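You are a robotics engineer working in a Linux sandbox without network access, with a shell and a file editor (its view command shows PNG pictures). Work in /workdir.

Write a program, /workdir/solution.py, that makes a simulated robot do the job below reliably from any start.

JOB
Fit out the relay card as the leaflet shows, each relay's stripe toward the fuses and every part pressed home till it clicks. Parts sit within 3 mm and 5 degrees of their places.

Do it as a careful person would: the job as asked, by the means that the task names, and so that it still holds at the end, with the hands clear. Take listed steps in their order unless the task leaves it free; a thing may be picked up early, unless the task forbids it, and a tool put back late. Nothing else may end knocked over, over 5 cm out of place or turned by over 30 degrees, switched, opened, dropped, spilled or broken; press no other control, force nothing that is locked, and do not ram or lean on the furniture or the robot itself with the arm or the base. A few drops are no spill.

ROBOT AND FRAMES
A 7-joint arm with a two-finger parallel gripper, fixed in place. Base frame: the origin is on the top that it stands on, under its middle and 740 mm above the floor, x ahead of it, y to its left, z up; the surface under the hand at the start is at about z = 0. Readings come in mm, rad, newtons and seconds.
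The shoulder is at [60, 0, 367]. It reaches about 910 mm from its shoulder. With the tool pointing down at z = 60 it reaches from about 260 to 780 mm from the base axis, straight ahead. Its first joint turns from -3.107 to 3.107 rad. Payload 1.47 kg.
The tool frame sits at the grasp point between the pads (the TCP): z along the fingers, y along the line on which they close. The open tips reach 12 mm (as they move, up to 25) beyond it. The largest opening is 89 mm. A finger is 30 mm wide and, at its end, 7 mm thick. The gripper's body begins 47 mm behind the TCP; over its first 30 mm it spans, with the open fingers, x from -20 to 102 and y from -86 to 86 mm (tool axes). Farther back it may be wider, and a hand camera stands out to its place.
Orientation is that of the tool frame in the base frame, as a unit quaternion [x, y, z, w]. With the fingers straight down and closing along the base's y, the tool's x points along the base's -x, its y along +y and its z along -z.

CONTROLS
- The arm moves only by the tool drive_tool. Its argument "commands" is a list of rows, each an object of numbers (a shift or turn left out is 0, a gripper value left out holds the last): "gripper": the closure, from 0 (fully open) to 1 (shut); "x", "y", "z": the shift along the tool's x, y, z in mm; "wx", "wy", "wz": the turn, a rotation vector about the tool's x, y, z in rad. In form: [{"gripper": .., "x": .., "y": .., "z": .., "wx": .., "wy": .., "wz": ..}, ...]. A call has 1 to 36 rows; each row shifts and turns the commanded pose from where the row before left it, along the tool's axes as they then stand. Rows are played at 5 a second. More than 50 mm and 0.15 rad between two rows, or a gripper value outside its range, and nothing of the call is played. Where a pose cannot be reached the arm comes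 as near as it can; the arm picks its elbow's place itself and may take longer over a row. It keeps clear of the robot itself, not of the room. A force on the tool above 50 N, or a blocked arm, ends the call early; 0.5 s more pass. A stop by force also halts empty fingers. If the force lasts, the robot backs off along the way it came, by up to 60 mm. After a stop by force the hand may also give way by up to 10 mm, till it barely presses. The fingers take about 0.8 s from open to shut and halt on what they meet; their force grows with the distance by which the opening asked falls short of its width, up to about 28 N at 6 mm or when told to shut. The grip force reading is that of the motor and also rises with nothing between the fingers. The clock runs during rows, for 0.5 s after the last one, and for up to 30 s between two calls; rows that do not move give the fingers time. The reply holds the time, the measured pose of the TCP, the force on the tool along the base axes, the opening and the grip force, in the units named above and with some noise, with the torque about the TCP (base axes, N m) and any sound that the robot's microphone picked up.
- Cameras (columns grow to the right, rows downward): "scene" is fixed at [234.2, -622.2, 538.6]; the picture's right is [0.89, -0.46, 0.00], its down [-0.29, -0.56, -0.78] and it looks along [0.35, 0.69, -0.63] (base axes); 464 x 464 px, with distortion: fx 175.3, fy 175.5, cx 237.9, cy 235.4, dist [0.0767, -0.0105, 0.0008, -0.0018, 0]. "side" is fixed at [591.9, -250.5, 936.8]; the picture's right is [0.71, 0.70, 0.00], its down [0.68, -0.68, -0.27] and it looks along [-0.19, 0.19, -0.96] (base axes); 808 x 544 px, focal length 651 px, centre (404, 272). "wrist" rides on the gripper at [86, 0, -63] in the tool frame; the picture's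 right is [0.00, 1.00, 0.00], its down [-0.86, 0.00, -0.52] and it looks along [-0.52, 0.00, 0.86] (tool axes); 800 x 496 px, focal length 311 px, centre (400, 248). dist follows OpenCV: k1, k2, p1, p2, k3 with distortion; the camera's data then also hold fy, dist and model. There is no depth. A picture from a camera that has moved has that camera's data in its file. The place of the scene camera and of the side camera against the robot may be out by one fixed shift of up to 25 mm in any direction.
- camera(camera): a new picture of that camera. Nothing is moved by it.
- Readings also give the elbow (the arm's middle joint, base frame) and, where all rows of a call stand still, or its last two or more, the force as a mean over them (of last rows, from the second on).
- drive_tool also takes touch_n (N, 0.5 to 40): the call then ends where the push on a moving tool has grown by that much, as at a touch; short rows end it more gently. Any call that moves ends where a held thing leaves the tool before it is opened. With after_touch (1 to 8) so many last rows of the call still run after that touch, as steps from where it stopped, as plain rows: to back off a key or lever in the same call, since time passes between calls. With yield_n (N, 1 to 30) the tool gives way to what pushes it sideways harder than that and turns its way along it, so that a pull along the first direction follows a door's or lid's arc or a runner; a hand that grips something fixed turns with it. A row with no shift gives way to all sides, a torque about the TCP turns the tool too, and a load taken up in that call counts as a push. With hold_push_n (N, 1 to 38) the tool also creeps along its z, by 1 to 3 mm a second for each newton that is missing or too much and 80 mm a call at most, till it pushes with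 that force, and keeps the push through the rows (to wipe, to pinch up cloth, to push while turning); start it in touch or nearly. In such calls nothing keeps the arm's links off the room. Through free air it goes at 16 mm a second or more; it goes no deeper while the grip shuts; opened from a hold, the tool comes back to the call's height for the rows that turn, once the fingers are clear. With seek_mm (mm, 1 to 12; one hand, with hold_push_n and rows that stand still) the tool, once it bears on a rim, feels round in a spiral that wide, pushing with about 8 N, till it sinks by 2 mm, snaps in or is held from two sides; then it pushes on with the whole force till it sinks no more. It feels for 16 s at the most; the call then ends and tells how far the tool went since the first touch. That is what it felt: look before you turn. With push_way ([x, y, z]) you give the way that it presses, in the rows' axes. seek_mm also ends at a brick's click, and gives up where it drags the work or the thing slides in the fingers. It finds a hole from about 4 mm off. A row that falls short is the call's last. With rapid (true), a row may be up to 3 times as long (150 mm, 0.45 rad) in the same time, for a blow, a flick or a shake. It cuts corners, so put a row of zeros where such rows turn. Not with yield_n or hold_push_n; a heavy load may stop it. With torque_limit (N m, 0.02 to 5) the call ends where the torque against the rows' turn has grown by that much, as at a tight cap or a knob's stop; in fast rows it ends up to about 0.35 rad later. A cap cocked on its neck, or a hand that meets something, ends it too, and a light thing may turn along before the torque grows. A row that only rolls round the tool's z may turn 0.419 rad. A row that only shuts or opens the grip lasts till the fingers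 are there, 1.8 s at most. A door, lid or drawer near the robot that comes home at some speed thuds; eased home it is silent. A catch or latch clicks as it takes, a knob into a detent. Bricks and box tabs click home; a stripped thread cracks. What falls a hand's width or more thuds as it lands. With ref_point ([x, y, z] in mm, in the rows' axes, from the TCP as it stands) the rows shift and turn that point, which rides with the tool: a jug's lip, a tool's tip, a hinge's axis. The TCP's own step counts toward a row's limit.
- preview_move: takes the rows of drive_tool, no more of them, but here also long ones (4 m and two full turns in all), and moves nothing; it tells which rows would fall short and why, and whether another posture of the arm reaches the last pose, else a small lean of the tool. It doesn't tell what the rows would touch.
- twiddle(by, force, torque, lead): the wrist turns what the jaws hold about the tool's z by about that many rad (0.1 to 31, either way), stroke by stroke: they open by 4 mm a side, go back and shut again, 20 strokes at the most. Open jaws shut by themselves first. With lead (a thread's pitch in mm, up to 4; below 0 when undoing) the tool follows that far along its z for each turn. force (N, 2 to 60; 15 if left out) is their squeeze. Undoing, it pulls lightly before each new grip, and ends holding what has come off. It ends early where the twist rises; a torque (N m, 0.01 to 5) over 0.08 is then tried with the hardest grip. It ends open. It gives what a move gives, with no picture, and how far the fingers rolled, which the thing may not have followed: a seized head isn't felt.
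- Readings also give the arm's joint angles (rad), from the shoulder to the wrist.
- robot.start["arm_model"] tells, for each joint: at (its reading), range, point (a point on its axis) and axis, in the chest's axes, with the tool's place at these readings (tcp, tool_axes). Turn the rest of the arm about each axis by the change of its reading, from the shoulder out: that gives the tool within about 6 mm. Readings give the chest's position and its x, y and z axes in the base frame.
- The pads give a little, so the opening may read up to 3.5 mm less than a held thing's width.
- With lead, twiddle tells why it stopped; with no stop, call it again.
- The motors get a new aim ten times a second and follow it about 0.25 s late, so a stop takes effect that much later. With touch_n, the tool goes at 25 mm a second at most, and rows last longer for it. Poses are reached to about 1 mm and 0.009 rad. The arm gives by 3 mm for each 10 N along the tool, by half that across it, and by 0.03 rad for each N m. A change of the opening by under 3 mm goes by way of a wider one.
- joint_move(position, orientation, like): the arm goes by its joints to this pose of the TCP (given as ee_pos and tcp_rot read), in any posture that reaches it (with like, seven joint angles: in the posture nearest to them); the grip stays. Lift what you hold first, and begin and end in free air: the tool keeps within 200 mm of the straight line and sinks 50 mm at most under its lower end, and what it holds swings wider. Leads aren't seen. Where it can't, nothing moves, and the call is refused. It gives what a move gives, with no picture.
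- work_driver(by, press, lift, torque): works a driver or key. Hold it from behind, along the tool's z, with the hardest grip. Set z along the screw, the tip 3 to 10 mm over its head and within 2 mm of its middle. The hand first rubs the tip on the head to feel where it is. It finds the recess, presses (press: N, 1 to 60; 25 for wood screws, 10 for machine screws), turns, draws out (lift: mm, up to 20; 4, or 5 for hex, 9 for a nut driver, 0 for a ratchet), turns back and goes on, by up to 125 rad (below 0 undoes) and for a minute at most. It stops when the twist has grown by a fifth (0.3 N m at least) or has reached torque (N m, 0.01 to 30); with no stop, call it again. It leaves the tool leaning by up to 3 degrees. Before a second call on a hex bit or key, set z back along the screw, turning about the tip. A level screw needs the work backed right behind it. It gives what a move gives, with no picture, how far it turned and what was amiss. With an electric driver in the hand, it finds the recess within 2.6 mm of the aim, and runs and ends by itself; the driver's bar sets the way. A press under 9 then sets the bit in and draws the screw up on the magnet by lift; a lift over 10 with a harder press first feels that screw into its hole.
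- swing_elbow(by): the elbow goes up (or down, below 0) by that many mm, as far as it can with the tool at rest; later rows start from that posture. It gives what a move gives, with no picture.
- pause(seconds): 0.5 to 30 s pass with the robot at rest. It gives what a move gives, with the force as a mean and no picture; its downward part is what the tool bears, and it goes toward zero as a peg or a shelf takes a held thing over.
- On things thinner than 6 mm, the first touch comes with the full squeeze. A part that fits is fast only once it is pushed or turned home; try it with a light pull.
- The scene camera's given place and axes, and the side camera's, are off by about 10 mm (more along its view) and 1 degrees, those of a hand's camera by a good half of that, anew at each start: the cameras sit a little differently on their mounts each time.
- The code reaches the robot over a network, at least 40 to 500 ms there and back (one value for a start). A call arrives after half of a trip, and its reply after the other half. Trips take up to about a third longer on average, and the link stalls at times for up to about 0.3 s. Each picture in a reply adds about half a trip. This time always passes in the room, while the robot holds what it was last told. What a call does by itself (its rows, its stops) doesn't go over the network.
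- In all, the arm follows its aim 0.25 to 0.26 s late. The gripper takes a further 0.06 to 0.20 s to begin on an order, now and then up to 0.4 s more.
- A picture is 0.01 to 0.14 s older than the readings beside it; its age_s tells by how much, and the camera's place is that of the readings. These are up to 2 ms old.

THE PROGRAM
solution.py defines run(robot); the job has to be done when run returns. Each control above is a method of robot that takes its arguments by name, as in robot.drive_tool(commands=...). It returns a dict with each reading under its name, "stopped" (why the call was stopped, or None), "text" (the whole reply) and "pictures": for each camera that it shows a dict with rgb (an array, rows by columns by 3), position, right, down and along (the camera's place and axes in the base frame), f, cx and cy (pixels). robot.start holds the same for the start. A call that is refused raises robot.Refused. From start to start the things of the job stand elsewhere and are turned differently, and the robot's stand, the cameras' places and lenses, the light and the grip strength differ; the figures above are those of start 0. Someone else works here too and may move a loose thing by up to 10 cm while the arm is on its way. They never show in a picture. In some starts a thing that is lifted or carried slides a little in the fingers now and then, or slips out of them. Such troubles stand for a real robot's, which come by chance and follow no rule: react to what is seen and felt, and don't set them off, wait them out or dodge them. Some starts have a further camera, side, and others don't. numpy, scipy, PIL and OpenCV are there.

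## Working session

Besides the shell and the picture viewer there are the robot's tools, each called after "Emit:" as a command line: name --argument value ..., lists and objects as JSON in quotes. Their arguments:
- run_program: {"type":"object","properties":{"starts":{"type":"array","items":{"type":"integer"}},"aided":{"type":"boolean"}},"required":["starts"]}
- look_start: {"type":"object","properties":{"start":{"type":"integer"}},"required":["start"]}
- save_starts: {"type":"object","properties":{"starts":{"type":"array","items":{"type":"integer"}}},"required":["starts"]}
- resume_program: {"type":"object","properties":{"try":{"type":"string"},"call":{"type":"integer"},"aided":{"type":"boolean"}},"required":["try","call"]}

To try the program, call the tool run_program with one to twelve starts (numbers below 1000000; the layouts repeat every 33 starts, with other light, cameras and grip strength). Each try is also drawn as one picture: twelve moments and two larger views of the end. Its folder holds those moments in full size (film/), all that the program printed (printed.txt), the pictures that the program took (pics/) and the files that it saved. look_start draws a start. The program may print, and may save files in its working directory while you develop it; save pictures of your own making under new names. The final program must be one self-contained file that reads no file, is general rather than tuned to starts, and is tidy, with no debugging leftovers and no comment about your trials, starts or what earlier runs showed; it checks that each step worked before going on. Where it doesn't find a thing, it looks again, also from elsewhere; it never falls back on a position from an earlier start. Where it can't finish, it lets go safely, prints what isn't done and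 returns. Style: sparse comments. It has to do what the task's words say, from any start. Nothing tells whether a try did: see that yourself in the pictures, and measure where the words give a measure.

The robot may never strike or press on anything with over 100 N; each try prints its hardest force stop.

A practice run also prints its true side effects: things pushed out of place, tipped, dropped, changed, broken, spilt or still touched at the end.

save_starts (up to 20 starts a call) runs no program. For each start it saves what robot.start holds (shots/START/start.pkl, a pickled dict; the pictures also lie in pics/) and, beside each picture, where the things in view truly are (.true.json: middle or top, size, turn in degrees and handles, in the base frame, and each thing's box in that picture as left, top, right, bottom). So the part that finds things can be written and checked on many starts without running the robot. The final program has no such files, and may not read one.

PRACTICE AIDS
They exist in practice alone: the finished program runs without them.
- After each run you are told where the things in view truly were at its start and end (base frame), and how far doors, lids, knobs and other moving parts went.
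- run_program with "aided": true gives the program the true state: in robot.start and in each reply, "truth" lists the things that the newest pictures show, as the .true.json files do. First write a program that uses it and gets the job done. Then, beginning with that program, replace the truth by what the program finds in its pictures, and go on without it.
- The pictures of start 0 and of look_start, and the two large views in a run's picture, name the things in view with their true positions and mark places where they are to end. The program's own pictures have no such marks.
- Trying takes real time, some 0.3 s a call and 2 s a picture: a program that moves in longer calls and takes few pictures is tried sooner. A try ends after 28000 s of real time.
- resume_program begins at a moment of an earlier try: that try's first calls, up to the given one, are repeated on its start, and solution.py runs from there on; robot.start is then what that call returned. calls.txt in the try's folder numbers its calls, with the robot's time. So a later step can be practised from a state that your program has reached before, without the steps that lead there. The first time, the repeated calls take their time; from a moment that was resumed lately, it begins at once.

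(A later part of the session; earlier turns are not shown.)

View /workdir/dev/m_side_0.jpg

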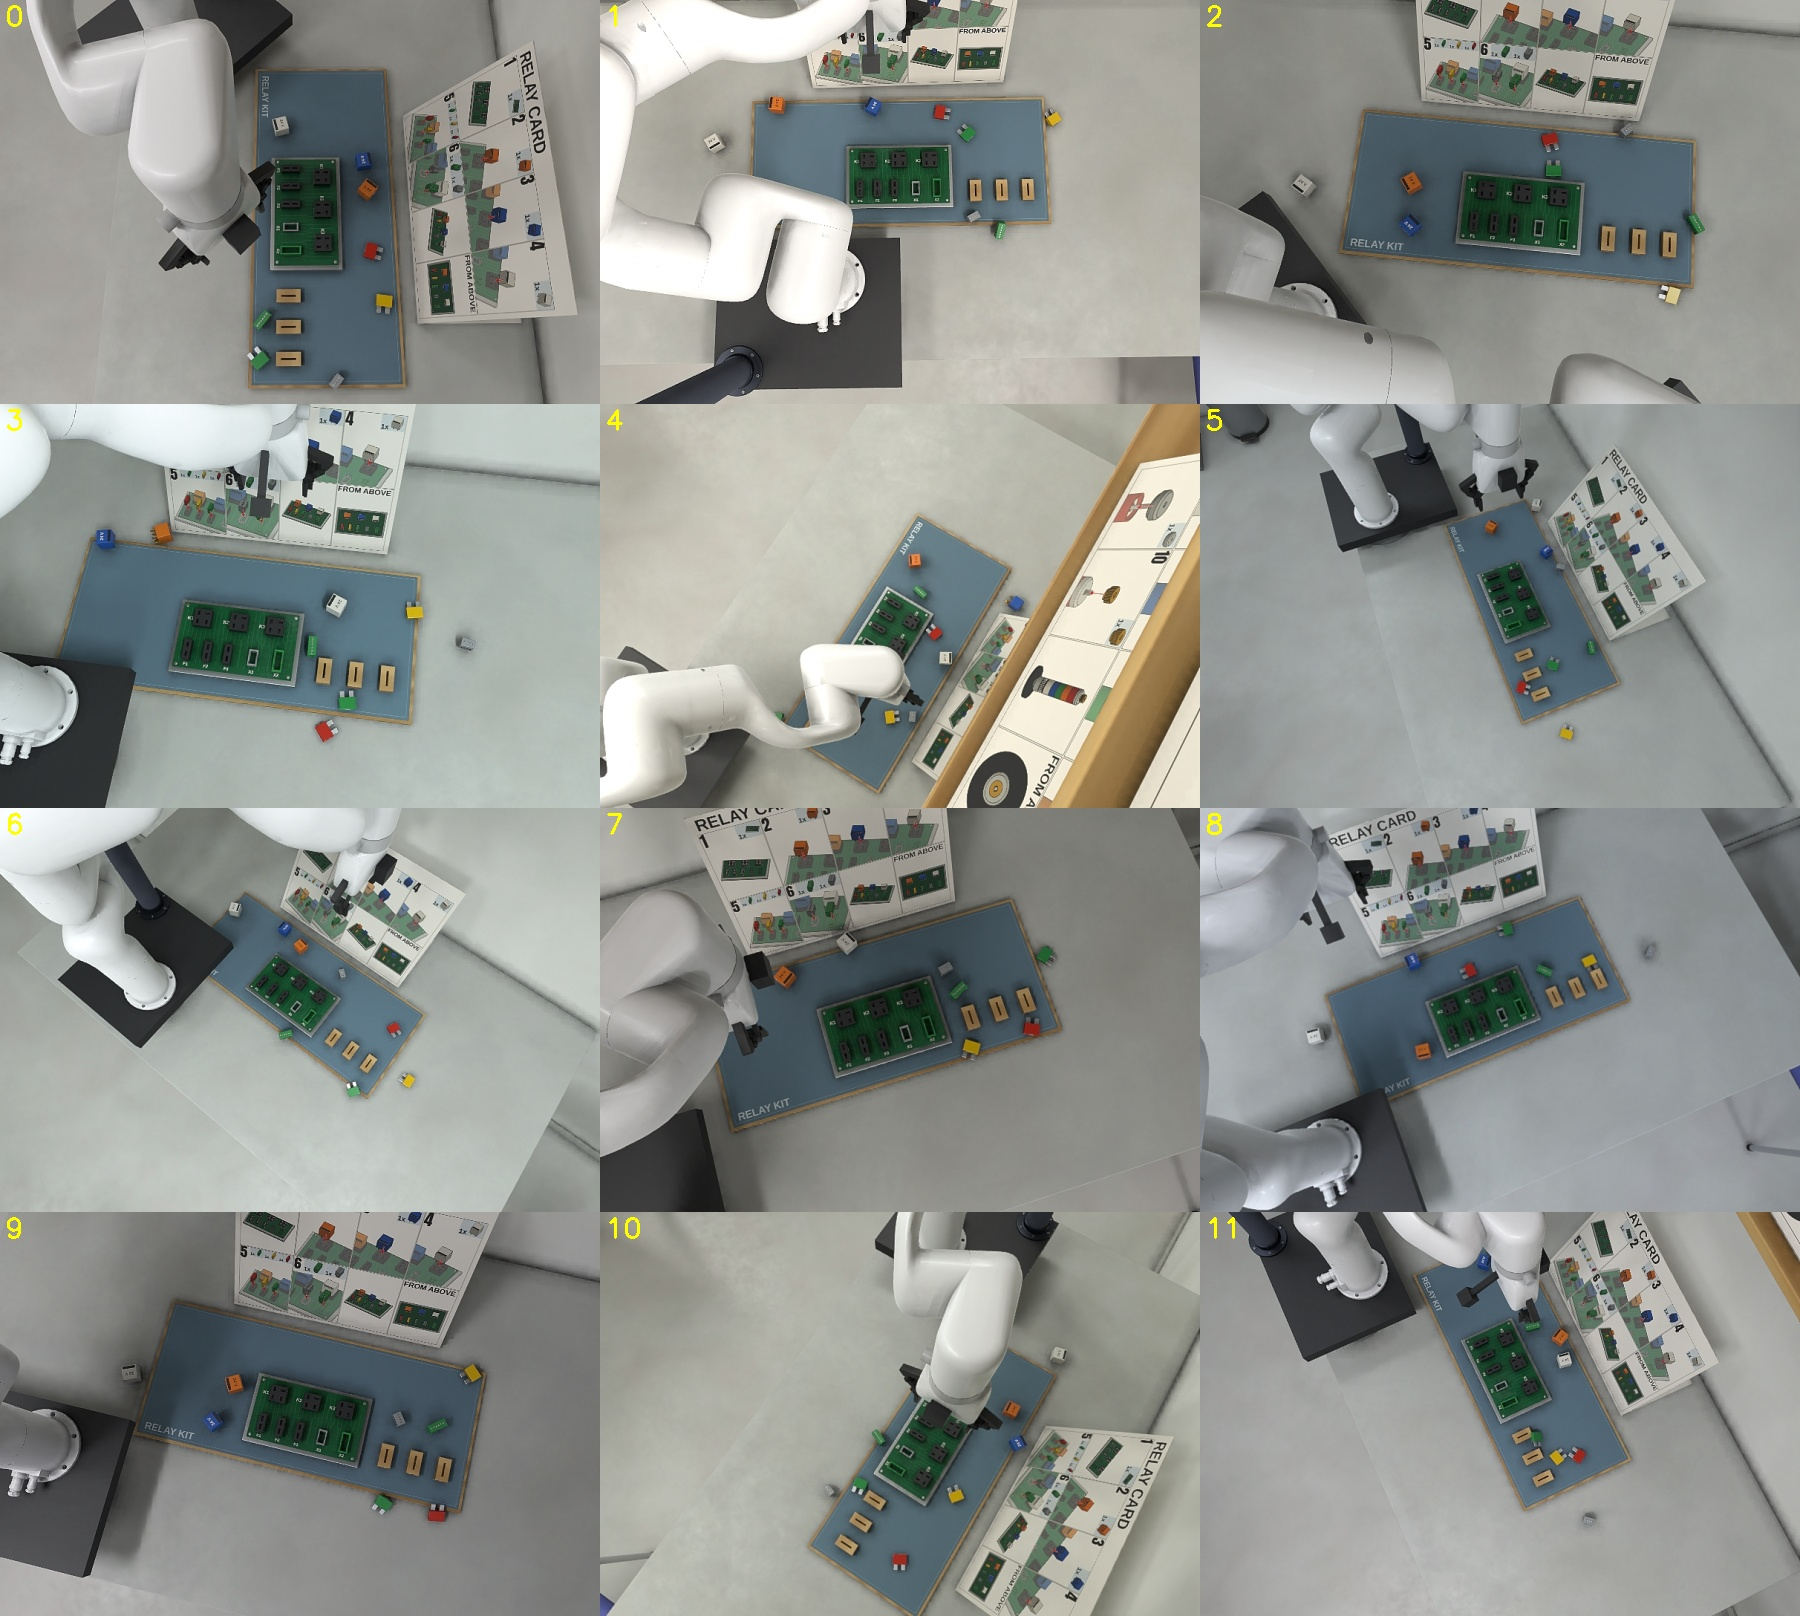

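View /workdir/dev/m_wrist_0.jpg

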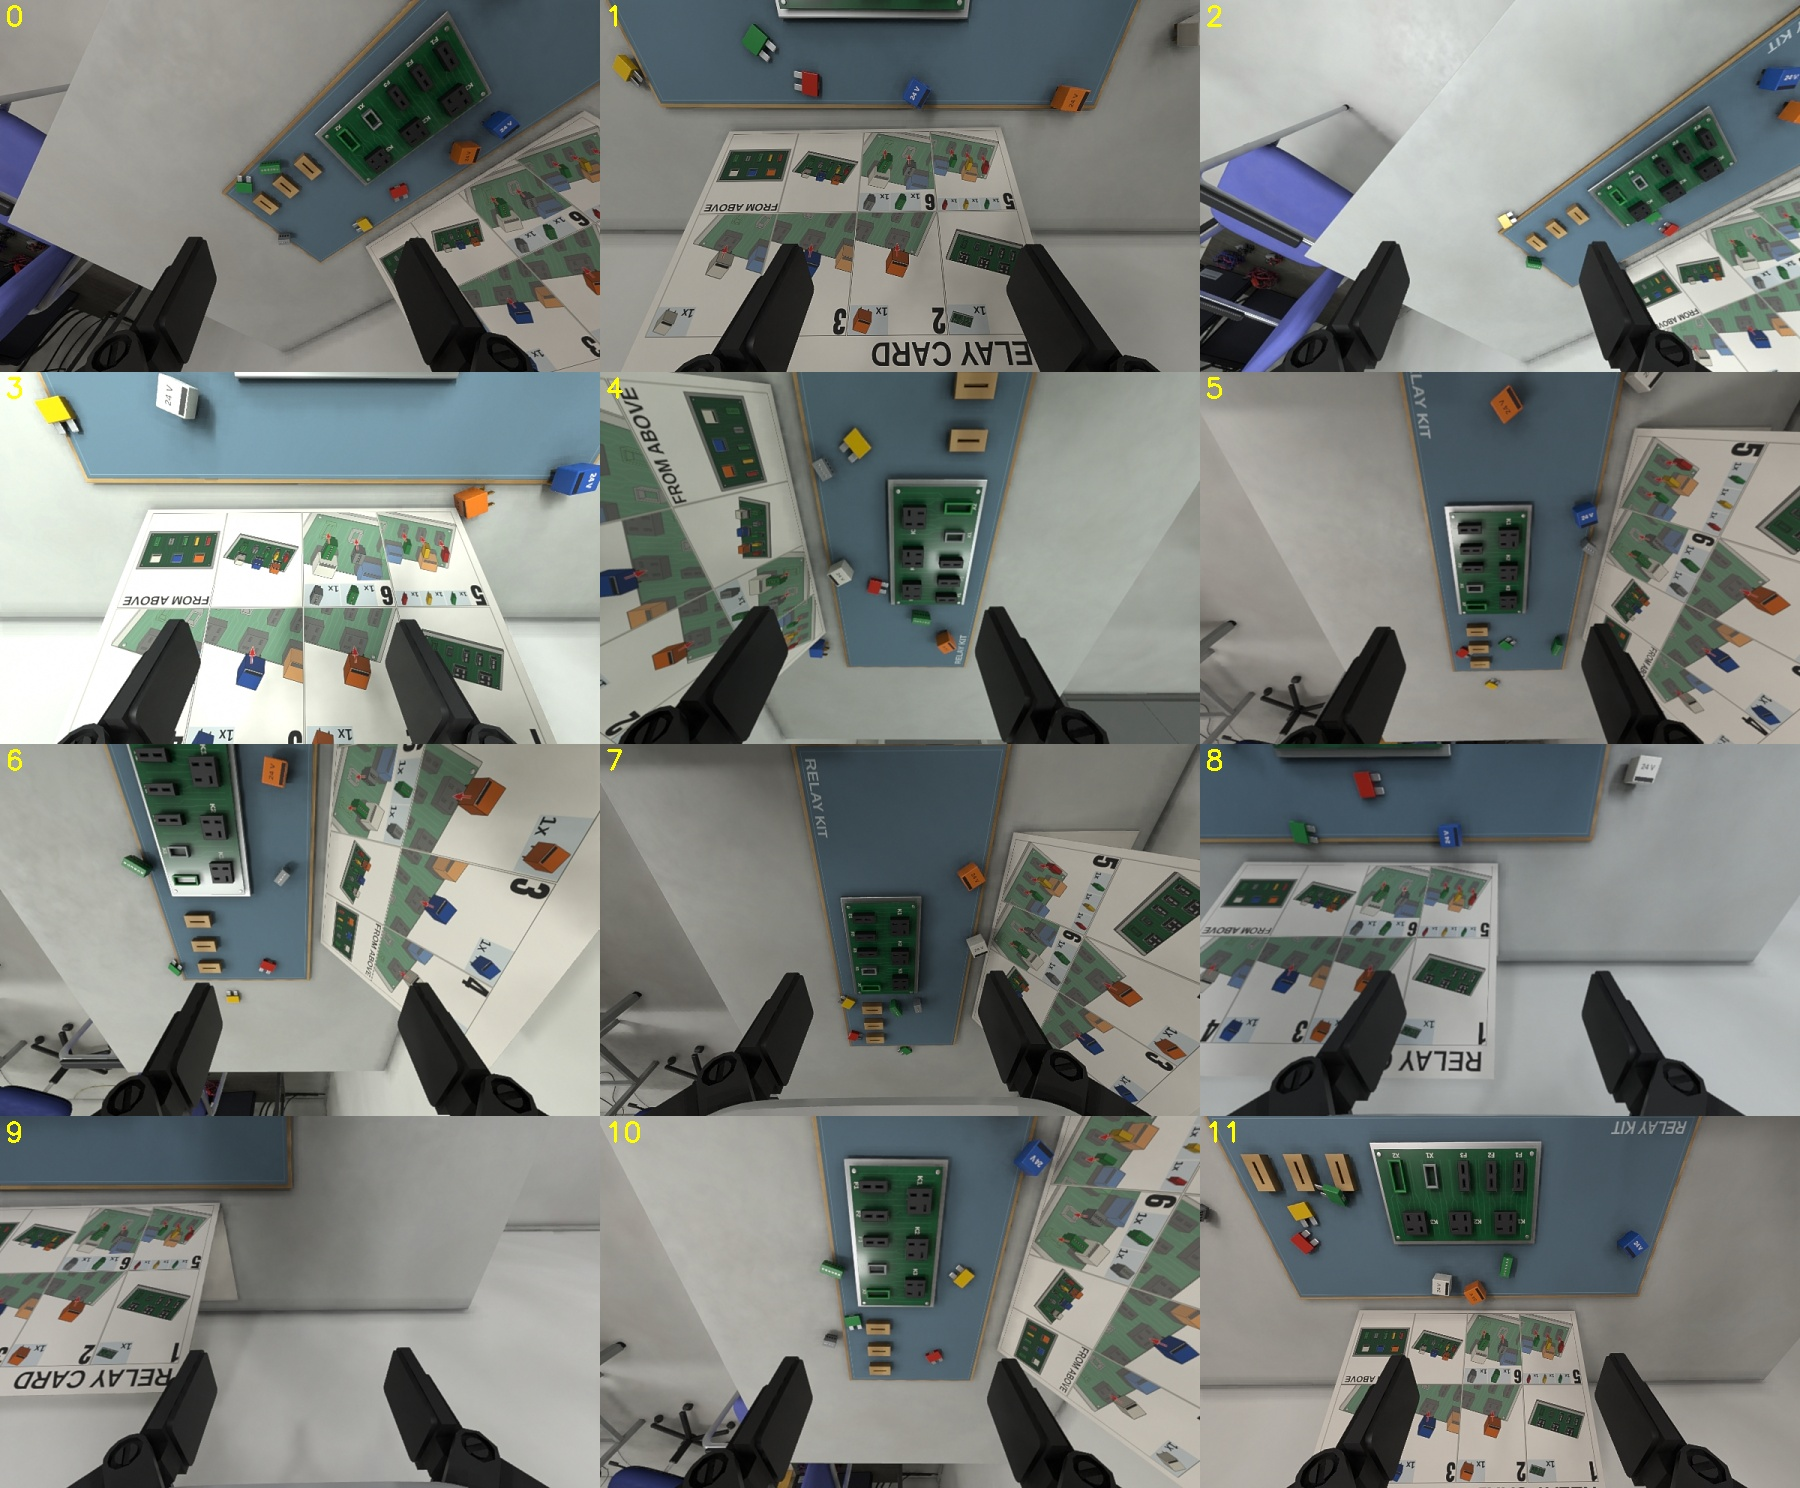

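```bash
cd /workdir; awk '/^[0-9]/{s=$1} /^    /{print s, $0}' /tmp/survey.txt | grep -v 'leaflet\|kit board' | sed 's/\.0//g; s/  */ /g' > /tmp/parts.txt; echo "--- unusual relays/blocks"; grep 'relay\|block' /tmp/parts.txt | awk '{ if ($(NF-2)!=0) print}'; echo '--- fuses'; grep fuse /tmp/parts.txt | awk '{ if ($(NF-2)!=90) print}'; echo; grep -o 'r=[0-9]*' /tmp/parts.txt | cut -c3- | sort -n | awk '{a[NR]=$1} END{print a[1],a[2],a[3],a[4],a[5],a[10],a[NR-10],a[NR-4],a[NR-3],a[NR-2],a[NR-1],a[NR]}'
```

```text
--- unusual relays/blocks
1 long terminal block [159, -337, 18] r=373 loc [ 207. -116.] [15, 34, 26] 80 25 [-1, 38]
3 orange relay [420, -98, 14] r=431 loc [-182. 195.] [28, 28, 36] -155 90 [0, 28]
4 blue relay [713, -498, 14] r=870 loc [-243. 223.] [28, 28, 36] 173 90 [0, 28]
15 short terminal block [467, -321, 12] r=567 loc [ 127. -122.] [15, 24, 26] 154 90 [0, 24]
16 orange relay [-25, 288, 14] r=289 loc [-355. 63.] [28, 28, 36] -39 90 [0, 28]
16 long terminal block [507, 97, 8] r=516 loc [ 177. -128.] [15, 34, 26] 101 90 [0, 15]
19 blue relay [262, 462, 17] r=531 loc [-68. 187.] [28, 28, 36] 96 60 [-5, 40]
22 orange relay [421, 411, 18] r=588 loc [ 41. 186.] [28, 28, 36] -4 58 [-5, 41]
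24 blue relay [312, 461, 18] r=557 loc [312. 461.] [28, 28, 36] -3 58 [-5, 40]
25 blue relay [278, 252, 14] r=375 loc [-362. 150.] [28, 28, 36] 22 90 [0, 28]
28 long terminal block [198, -683, 17] r=711 loc [353. -77.] [15, 34, 26] -4 90 [0, 35]
30 orange relay [205, 256, 14] r=328 loc [-366. 51.] [28, 28, 36] 148 90 [0, 28]
30 short terminal block [580, 80, 8] r=585 loc [ 23. 192.] [15, 24, 26] 40 90 [0, 15]
30 long terminal block [461, -272, 8] r=535 loc [ 188. -141.] [15, 34, 26] -127 90 [0, 15]
31 short terminal block [749, 199, 12] r=775 loc [369. -26.] [15, 24, 26] -77 90 [0, 24]
--- fuses
1 yellow fuse [403, -464, 10] r=615 loc [334. 128.] [9, 29, 33] 94 97 [0, 19]
4 green fuse [169, -151, 7] r=227 loc [ 301. -124.] [9, 29, 33] -79 69 [-4, 18]
6 green fuse [606, 117, 13] r=617 loc [ 276. -108.] [9, 29, 33] 90 103 [0, 25]
9 red fuse [112, -706, 11] r=715 loc [ 112. -706.] [9, 29, 33] 9 116 [0, 22]
9 green fuse [101, -603, 7] r=611 loc [ 101. -603.] [9, 29, 33] 172 69 [-4, 18]
12 yellow fuse [680, -322, 11] r=752 loc [329. -22.] [9, 29, 33] 135 95 [0, 21]
12 green fuse [760, -108, 9] r=768 loc [234. 186.] [9, 29, 33] 45 69 [-4, 22]
14 red fuse [814, 215, 9] r=842 loc [334. -60.] [9, 29, 33] 180 75 [-3, 21]
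17 red fuse [723, 264, 19] r=770 loc [723. 264.] [9, 29, 33] 8 63 [5, 33]
21 yellow fuse [807, 96, 11] r=813 loc [327. -79.] [9, 29, 33] 180 75 [-3, 24]
22 green fuse [701, 155, 13] r=718 loc [321. -70.] [9, 29, 33] 180 106 [0, 27]
23 yellow fuse [738, 155, 9] r=754 loc [ 308. -120.] [9, 29, 33] -90 85 [-1, 19]
30 red fuse [724, -217, 8] r=756 loc [335. 83.] [9, 29, 33] 135 70 [-4, 20]

227 244 256 257 274 285 805 842 850 851 870 883
```

View /workdir/dev/m_side_1.jpg

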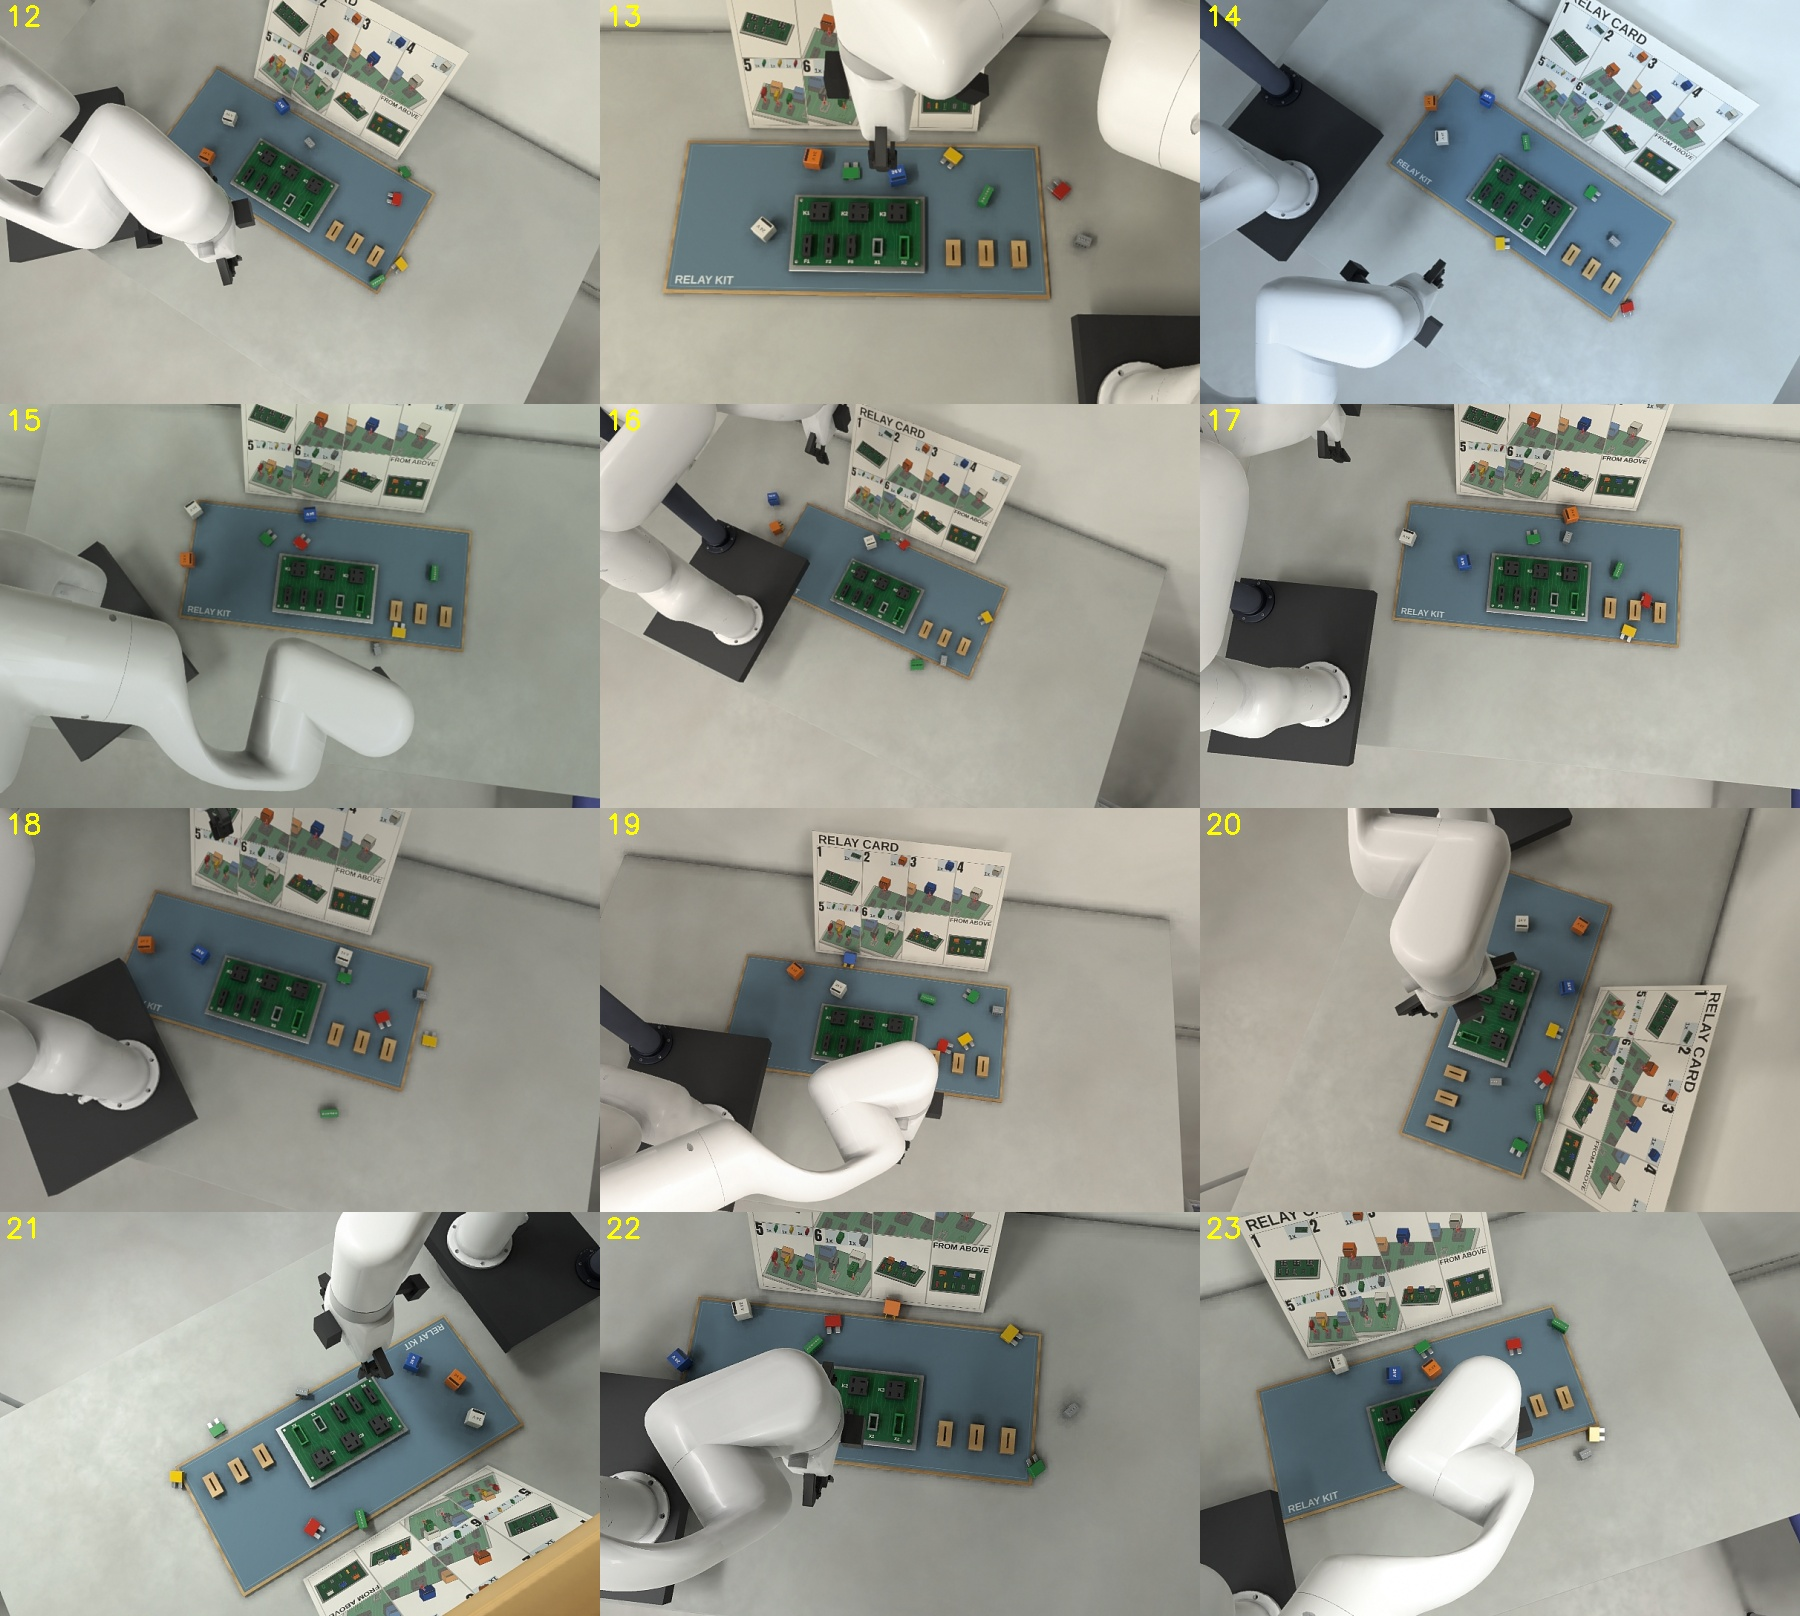

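View /workdir/dev/m_side_2.jpg

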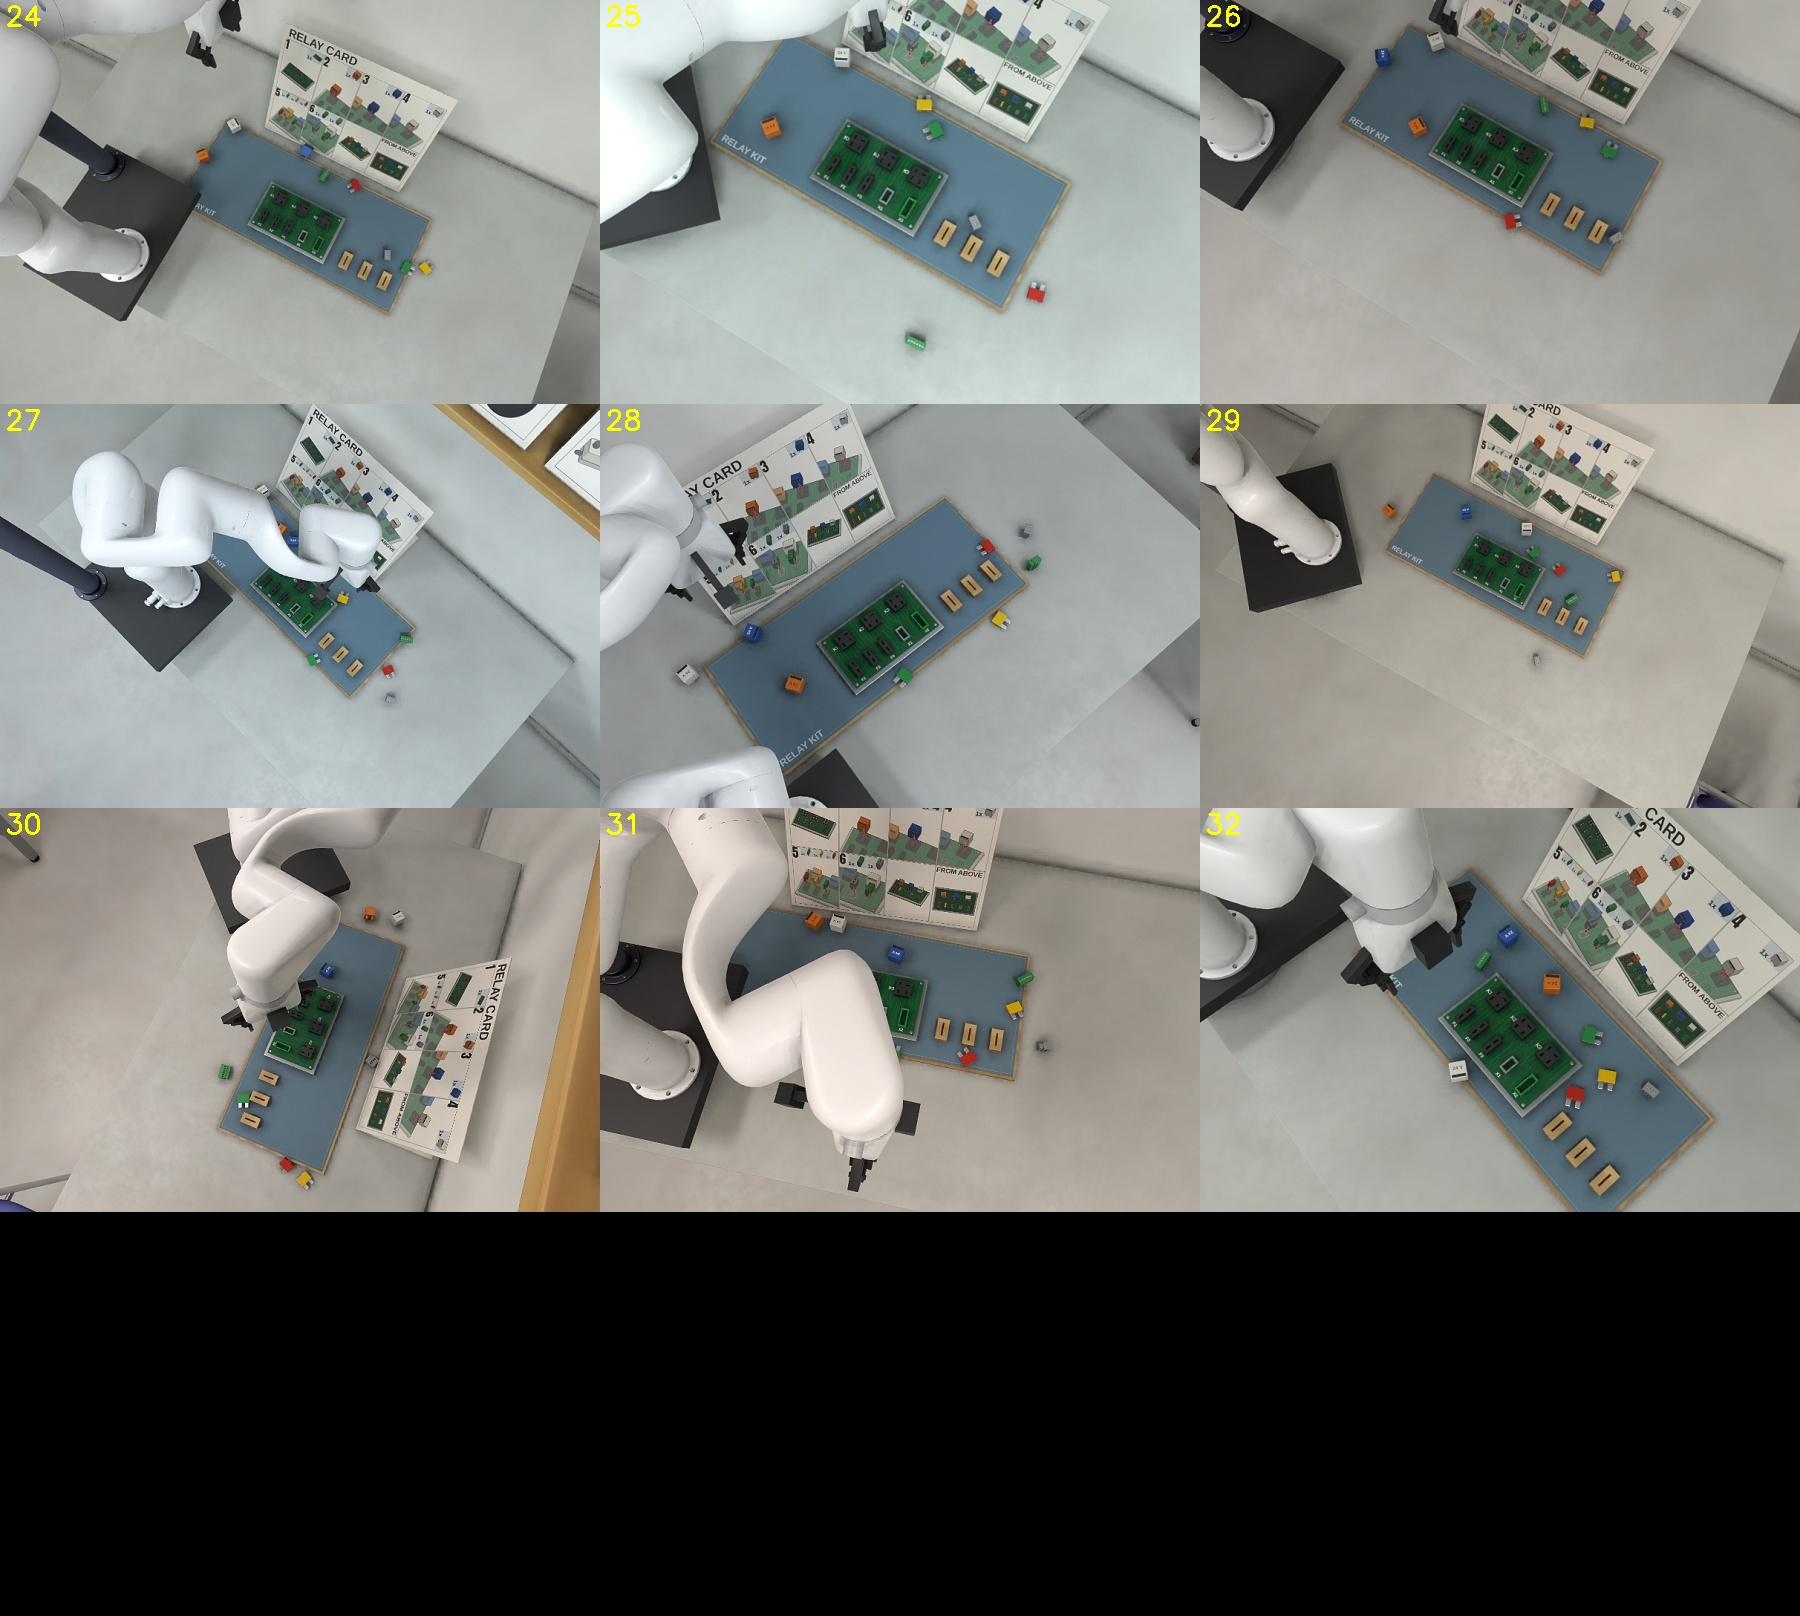

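```bash
cd /workdir; cat > /tmp/s2.py <<'E'
import pickle, json, glob, numpy as np
for i in range(33):
    T={}
    for f in glob.glob(f'shots/{i}/pics/*.true.json'):
        for t in json.load(open(f))['things']: T[t['name']]=t
    c=T.get('relay card')
    if c is None:
        print(i,'no card');continue
    a=np.radians(c['yaw']); R=np.array([[np.cos(a),-np.sin(a)],[np.sin(a),np.cos(a)]])
    o=[]
    for n,t in T.items():
        if 'card' in n or 'board' in n:continue
        p=R.T@(np.array(t['centre'][:2])-c['centre'][:2])
        o.append('%s%s(%d,%d,%d r%d t%d)'%(n[0],n.split()[1][0].upper(),p[0],p[1],t['centre'][2],np.hypot(*t['centre'][:2]),t['tilt']))
    print(i,' '.join(sorted(o,key=lambda s:s[1])))
E
python3 /tmp/s2.py; python3 -c "
import pickle
for i in range(0,33,4):
    s=pickle.load(open(f'/workdir/shots/{i}/start.pkl','rb'))
    p=s['pictures']['scene']; print(i,p['position'],p['f'],p['rgb'].shape,p.get('model'), s['pictures']['side']['f'], s['chest position'])
"; which gcc g++ cc clang; python3 -c "import mujoco" ; pip list 2>/dev/null | head -40; free -g
```

```text
0 rF(77,127,14 r573 t90) yF(174,142,14 r654 t90) gF(267,-88,14 r626 t90) oR(-40,119,27 r489 t0) bR(-98,113,27 r452 t0) wR(-174,-48,27 r274 t0) sT(306,50,22 r714 t0) lT(202,-79,22 r567 t0)
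1 rF(96,140,14 r472 t90) yF(334,127,10 r614 t97) gF(145,94,14 r461 t90) oR(-259,156,27 r449 t0) bR(-53,149,27 r430 t0) wR(-392,77,18 r438 t0) sT(153,-90,22 r338 t0) lT(207,-116,18 r372 t25)
2 rF(44,140,14 r594 t90) yF(275,-118,9 r673 t90) gF(53,91,14 r566 t90) oR(-202,31,27 r353 t0) bR(-193,-45,27 r295 t0) wR(-398,9,18 r284 t0) sT(183,174,22 r720 t0) lT(313,8,22 r749 t0)
3 rF(177,-132,5 r466 t90) yF(310,101,14 r674 t90) gF(205,-78,14 r506 t90) oR(-182,195,14 r431 t90) bR(-277,163,27 r388 t0) wR(168,85,27 r545 t0) sT(407,47,13 r739 t0) lT(134,5,22 r474 t0)
4 rF(-74,90,14 r655 t90) yF(152,109,14 r499 t90) gF(301,-124,7 r226 t69) oR(-200,-40,27 r709 t0) bR(-242,223,14 r869 t90) wR(-31,147,27 r655 t0) sT(127,149,22 r546 t0) lT(-140,11,22 r673 t0)
5 rF(239,-67,14 r700 t90) yF(376,-6,5 r849 t90) gF(208,32,14 r708 t90) oR(-241,27,27 r356 t0) bR(-100,147,27 r535 t0) wR(-272,192,18 r493 t0) sT(-41,166,22 r588 t0) lT(208,140,22 r761 t0)
6 rF(275,84,14 r679 t90) yF(371,-4,5 r735 t90) gF(276,-108,13 r617 t103) oR(-65,120,27 r435 t0) bR(-134,135,27 r409 t0) wR(-287,98,27 r325 t0) sT(74,124,22 r533 t0) lT(58,-104,22 r406 t0)
7 rF(266,-82,14 r770 t90) yF(141,-91,14 r647 t90) gF(345,40,5 r883 t90) oR(-151,141,27 r530 t0) bR(-387,95,18 r381 t0) wR(-21,172,27 r640 t0) sT(143,69,22 r711 t0) lT(153,21,22 r698 t0)
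8 rF(3,99,14 r501 t90) yF(270,8,14 r690 t90) gF(121,161,14 r632 t90) oR(-153,-38,27 r293 t0) bR(-104,162,27 r474 t0) wR(-361,85,18 r310 t0) sT(408,-18,13 r814 t0) lT(162,28,22 r598 t0)
9 no card
10 rF(240,82,14 r782 t90) yF(53,109,14 r629 t90) gF(152,-79,14 r648 t90) oR(-175,121,27 r461 t0) bR(-115,170,27 r537 t0) wR(-357,152,18 r396 t0) sT(195,-130,13 r681 t0) lT(39,-101,22 r533 t0)
11 rF(254,62,14 r674 t90) yF(239,22,14 r642 t90) gF(183,-7,22 r578 t90) oR(-13,149,27 r528 t0) bR(-263,66,27 r347 t0) wR(41,133,27 r551 t0) sT(400,17,13 r786 t0) lT(-67,102,22 r459 t0)
12 rF(241,109,14 r730 t90) yF(328,-21,11 r752 t95) gF(234,185,9 r767 t69) oR(-190,-43,27 r299 t0) bR(-106,160,27 r514 t0) wR(-198,65,27 r385 t0) sT(-1,115,22 r544 t0) lT(301,-80,22 r708 t0)
13 rF(351,91,5 r385 t90) yF(160,142,14 r520 t90) gF(-17,117,14 r625 t90) oR(-82,130,27 r685 t0) bR(64,99,27 r552 t0) wR(-157,0,27 r684 t0) sT(380,-8,13 r281 t0) lT(217,66,22 r425 t0)
14 rF(334,-60,9 r841 t75) yF(17,-101,14 r526 t90) gF(123,116,14 r718 t90) oR(-315,73,27 r385 t0) bR(-210,158,27 r510 t0) wR(-242,19,27 r378 t0) sT(222,48,22 r772 t0) lT(-74,124,22 r569 t0)
15 rF(-65,101,14 r489 t90) yF(171,-72,14 r620 t90) gF(-143,101,14 r433 t90) oR(-313,23,27 r274 t0) bR(-55,159,27 r537 t0) wR(-316,140,27 r382 t0) sT(127,-121,12 r566 t90) lT(235,60,22 r723 t0)
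16 rF(-2,170,14 r513 t90) yF(293,64,14 r686 t90) gF(-59,175,14 r483 t90) oR(-355,63,14 r289 t90) bR(-406,135,18 r367 t0) wR(-83,127,27 r430 t0) sT(236,-90,22 r581 t0) lT(177,-128,8 r516 t90)
17 no card
18 rF(246,25,14 r562 t90) yF(348,17,5 r648 t90) gF(144,96,14 r528 t90) oR(-276,36,27 r314 t0) bR(-158,46,27 r329 t0) wR(132,129,27 r542 t0) sT(309,95,22 r653 t0) lT(190,-188,13 r429 t0)
19 rF(182,3,14 r582 t90) yF(229,22,14 r633 t90) gF(229,137,14 r694 t90) oR(-186,134,27 r433 t0) bR(-68,187,17 r531 t60) wR(-78,102,27 r453 t0) sT(292,102,22 r727 t0) lT(130,108,22 r598 t0)
20 rF(110,149,14 r617 t90) yF(3,140,14 r530 t90) gF(261,144,14 r740 t90) oR(-235,119,27 r373 t0) bR(-93,134,27 r459 t0) wR(-198,-4,27 r285 t0) sT(147,55,22 r597 t0) lT(178,162,22 r679 t0)
21 rF(144,137,14 r697 t90) yF(327,-79,11 r812 t75) gF(213,-134,5 r694 t90) oR(-244,31,27 r313 t0) bR(-192,-42,27 r317 t0) wR(-232,115,27 r381 t0) sT(30,-104,22 r514 t0) lT(61,165,22 r638 t0)
22 rF(-62,146,14 r488 t90) yF(265,162,14 r752 t90) gF(321,-70,13 r717 t106) oR(41,186,18 r588 t58) bR(-319,43,27 r274 t0) wR(-226,149,27 r404 t0) sT(378,33,13 r800 t0) lT(-89,99,22 r435 t0)
23 rF(209,104,14 r742 t90) yF(308,-120,9 r754 t85) gF(30,155,14 r629 t90) oR(34,100,27 r596 t0) bR(-41,110,27 r547 t0) wR(-141,167,27 r528 t0) sT(271,-152,13 r711 t0) lT(311,116,22 r837 t0)
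24 no card
25 rF(354,-39,5 r758 t90) yF(-2,173,14 r549 t90) gF(42,130,14 r552 t90) oR(-222,-24,27 r255 t0) bR(-362,149,14 r375 t90) wR(-182,166,27 r438 t0) sT(196,9,22 r622 t0) lT(210,-229,13 r591 t0)
26 rF(111,-100,14 r604 t90) yF(139,170,14 r734 t90) gF(211,137,14 r780 t90) oR(-158,-31,27 r375 t0) bR(-309,65,27 r336 t0) wR(-231,156,27 r455 t0) sT(306,-27,22 r810 t0) lT(44,147,22 r642 t0)
27 rF(347,27,5 r651 t90) yF(108,95,14 r501 t90) gF(171,-95,14 r439 t90) oR(-162,109,27 r389 t0) bR(-111,112,27 r404 t0) wR(-282,159,27 r437 t0) sT(400,-28,13 r676 t0) lT(319,125,22 r679 t0)
28 rF(300,16,14 r694 t90) yF(218,-128,5 r567 t90) gF(-19,-97,14 r358 t90) oR(-193,20,27 r325 t0) bR(-201,159,27 r452 t0) wR(-348,171,18 r446 t0) sT(399,-10,13 r775 t0) lT(353,-77,17 r711 t90)
29 no card
30 rF(335,83,8 r755 t70) yF(346,141,5 r794 t90) gF(234,-67,14 r601 t90) oR(-366,50,14 r327 t90) bR(-155,0,27 r325 t0) wR(-379,126,18 r404 t0) sT(23,191,8 r585 t90) lT(188,-141,8 r535 t90)
31 rF(217,-77,14 r615 t90) yF(301,39,14 r730 t90) gF(71,-98,14 r468 t90) oR(-155,148,27 r435 t0) bR(36,106,27 r531 t0) wR(-103,153,27 r468 t0) sT(369,-26,12 r774 t90) lT(310,107,22 r765 t0)
32 rF(143,21,14 r689 t90) yF(156,82,14 r729 t90) gF(85,117,14 r687 t90) oR(-28,122,27 r601 t0) bR(-149,124,27 r518 t0) wR(-12,-100,27 r499 t0) sT(216,121,22 r800 t0) lT(-143,60,22 r475 t0)
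0 [ 234.2 -622.2  538.6] 175.3 (464, 464, 3) radial 651.1 [-0.2, -0.0, 367.0]
4 [228.7 613.9 548.6] 164.0 (464, 464, 3) radial 747.3 [-0.1, -0.0, 367.0]
8 [  68.9 -639.9  689.9] 222.0 (464, 464, 3) radial 613.7 [-0.1, 0.1, 367.1]
12 [ 72.2 625.9 540.6] 187.8 (464, 464, 3) radial 530.3 [-0.0, -0.0, 367.0]
16 [387.9 486.9 527.9] 225.1 (464, 464, 3) radial 504.4 [-0.0, 0.1, 367.0]
20 [ 242.4 -478.3  538.7] 205.0 (464, 464, 3) radial 572.5 [-0.1, -0.0, 366.9]
24 [ 402.1 -617.3  700.6] 186.4 (464, 464, 3) radial 499.9 [0.1, -0.0, 367.0]
28 [404.1 463.7 547.1] 203.8 (464, 464, 3) radial 719.0 [0.2, 0.1, 366.9]
32 [ 241.4 -476.3  699.4] 168.9 (464, 464, 3) radial 747.3 [0.0, 0.0, 366.9]
               total        used        free      shared  buff/cache   available
Mem:               3           0           3           0           0           3
Swap:              0           0           0which: no gcc in (/usr/local/sbin:/usr/local/bin:/usr/sbin:/usr/bin:/sbin:/bin)
which: no g++ in (/usr/local/sbin:/usr/local/bin:/usr/sbin:/usr/bin:/sbin:/bin)
which: no cc in (/usr/local/sbin:/usr/local/bin:/usr/sbin:/usr/bin:/sbin:/bin)
which: no clang in (/usr/local/sbin:/usr/local/bin:/usr/sbin:/usr/bin:/sbin:/bin)
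```

```bash
cd /workdir; cat > dev/base0.py <<'E'
import numpy as np, pickle, time, cv2
from scipy.spatial.transform import Rotation as Rot
np.set_printoptions(precision=2,suppress=True,linewidth=200)
def T_(R,p):
    T=np.eye(4);T[:3,:3]=R;T[:3,3]=p;return T
def unit(v):
    v=np.asarray(v,float);return v/np.linalg.norm(v)
CAM=T_(np.array([[0,1,0],[-.8555,0,-.5178],[-.5178,0,.8555]]).T,[86,0,-63])
class Arm:
    def __init__(s,robot):
        s.r=robot;s.last=robot.start;s.log=[]
    @property
    def T(s): return T_(Rot.from_quat(s.last['tcp_rot']).as_matrix(),s.last['ee_pos'])
    def call(s,name,**k):
        t=time.time();r=getattr(s.r,name)(**k)
        if 'ee_pos' in r: s.last=r
        print(name,'%.1fs'%(time.time()-t),list(r.get('pictures',{})),r.get('time_s'),r.get('ee_pos'),r.get('contact_force'),r.get('finger_gap'),r.get('stopped'))
        return r
    def go(s,G,step=45,rs=.14,grip=None,**k):
        T=s.T;n=int(max(1,np.ceil(np.linalg.norm(G[:3,3]-T[:3,3])/step),np.ceil(Rot.from_matrix(T[:3,:3].T@G[:3,:3]).magnitude()/rs)))
        w=Rot.from_matrix(T[:3,:3].T@G[:3,:3]).as_rotvec()/n;d=(G[:3,3]-T[:3,3])/n
        rows=[];R=T[:3,:3]
        for i in range(n):
            l=R.T@d;rows.append(dict(x=l[0],y=l[1],z=l[2],wx=w[0],wy=w[1],wz=w[2]));R=R@Rot.from_rotvec(w).as_matrix()
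        rows=[{a:float(b) for a,b in r.items()} for r in rows]
        if grip is not None: rows[0]['gripper']=grip
        for i in range(0,n,36): r=s.call('drive_tool',commands=rows[i:i+36],**k)
        E=np.linalg.inv(G)@s.T
        print('   err',E[:3,3],np.degrees(Rot.from_matrix(E[:3,:3]).as_rotvec()),np.array(s.last['joint angles']))
        return r
    def snap(s,tag):
        r=s.call('camera',camera='wrist')
        s.log.append(dict(tag=tag,r={k:v for k,v in r.items()}))
        return r
    def save(s): pickle.dump(s.log,open('log.pkl','wb'))
def look(p,az,el,d):
    # camera at distance d from p; az: heading of the picture's down; el: lean from vertical toward heading
    h=np.array([np.cos(az),np.sin(az),0]);z=np.array([0,0,1.])
    a=h*np.sin(el)-z*np.cos(el);dn=h*np.cos(el)+z*np.sin(el)
    C=T_(np.array([np.cross(dn,a),dn,a]).T,np.asarray(p,float)-a*d)
    G=C@np.linalg.inv(CAM);G[:3,:3]=Rot.from_matrix(G[:3,:3]).as_matrix();return G
E
cat dev/base0.py > solution.py; cat >> solution.py <<'E'
def run(robot):
    a=Arm(robot)
    print(robot.start.keys())
    tr={t['name']:t for t in robot.start['truth']} if isinstance(robot.start['truth'],list) else robot.start['truth']
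    print(tr.keys())
    c=np.array(tr['relay card']['centre'],float); c[2]=35
    r=a.go(look(c,0,0.3,300)); print(r['text']); a.snap('card')
    for az,el,d in ((0,.3,170),(-.785,0.15,170),(.785,.2,170),(.785,.6,170),(-1.6,.5,180),(-2.355,.4,180),(-.785,.7,180),(1.6,.5,200)):
        a.go(look(c,az,el,d)); r=a.snap('card')
    print(r['text'])
    a.go(look([560,150,130],.785,1.0,300)); a.snap('leaf')
    a.go(look(c,0,0.5,250))
    for g in (.2,.4,.5,.6,.7,.8,.9,1,0):
        a.call('drive_tool',commands=[dict(gripper=g)]); a.snap('grip')
    print(a.call('preview_move',commands=[dict(x=-500.)]))
    a.save()
E
```

```text
(no output)
```

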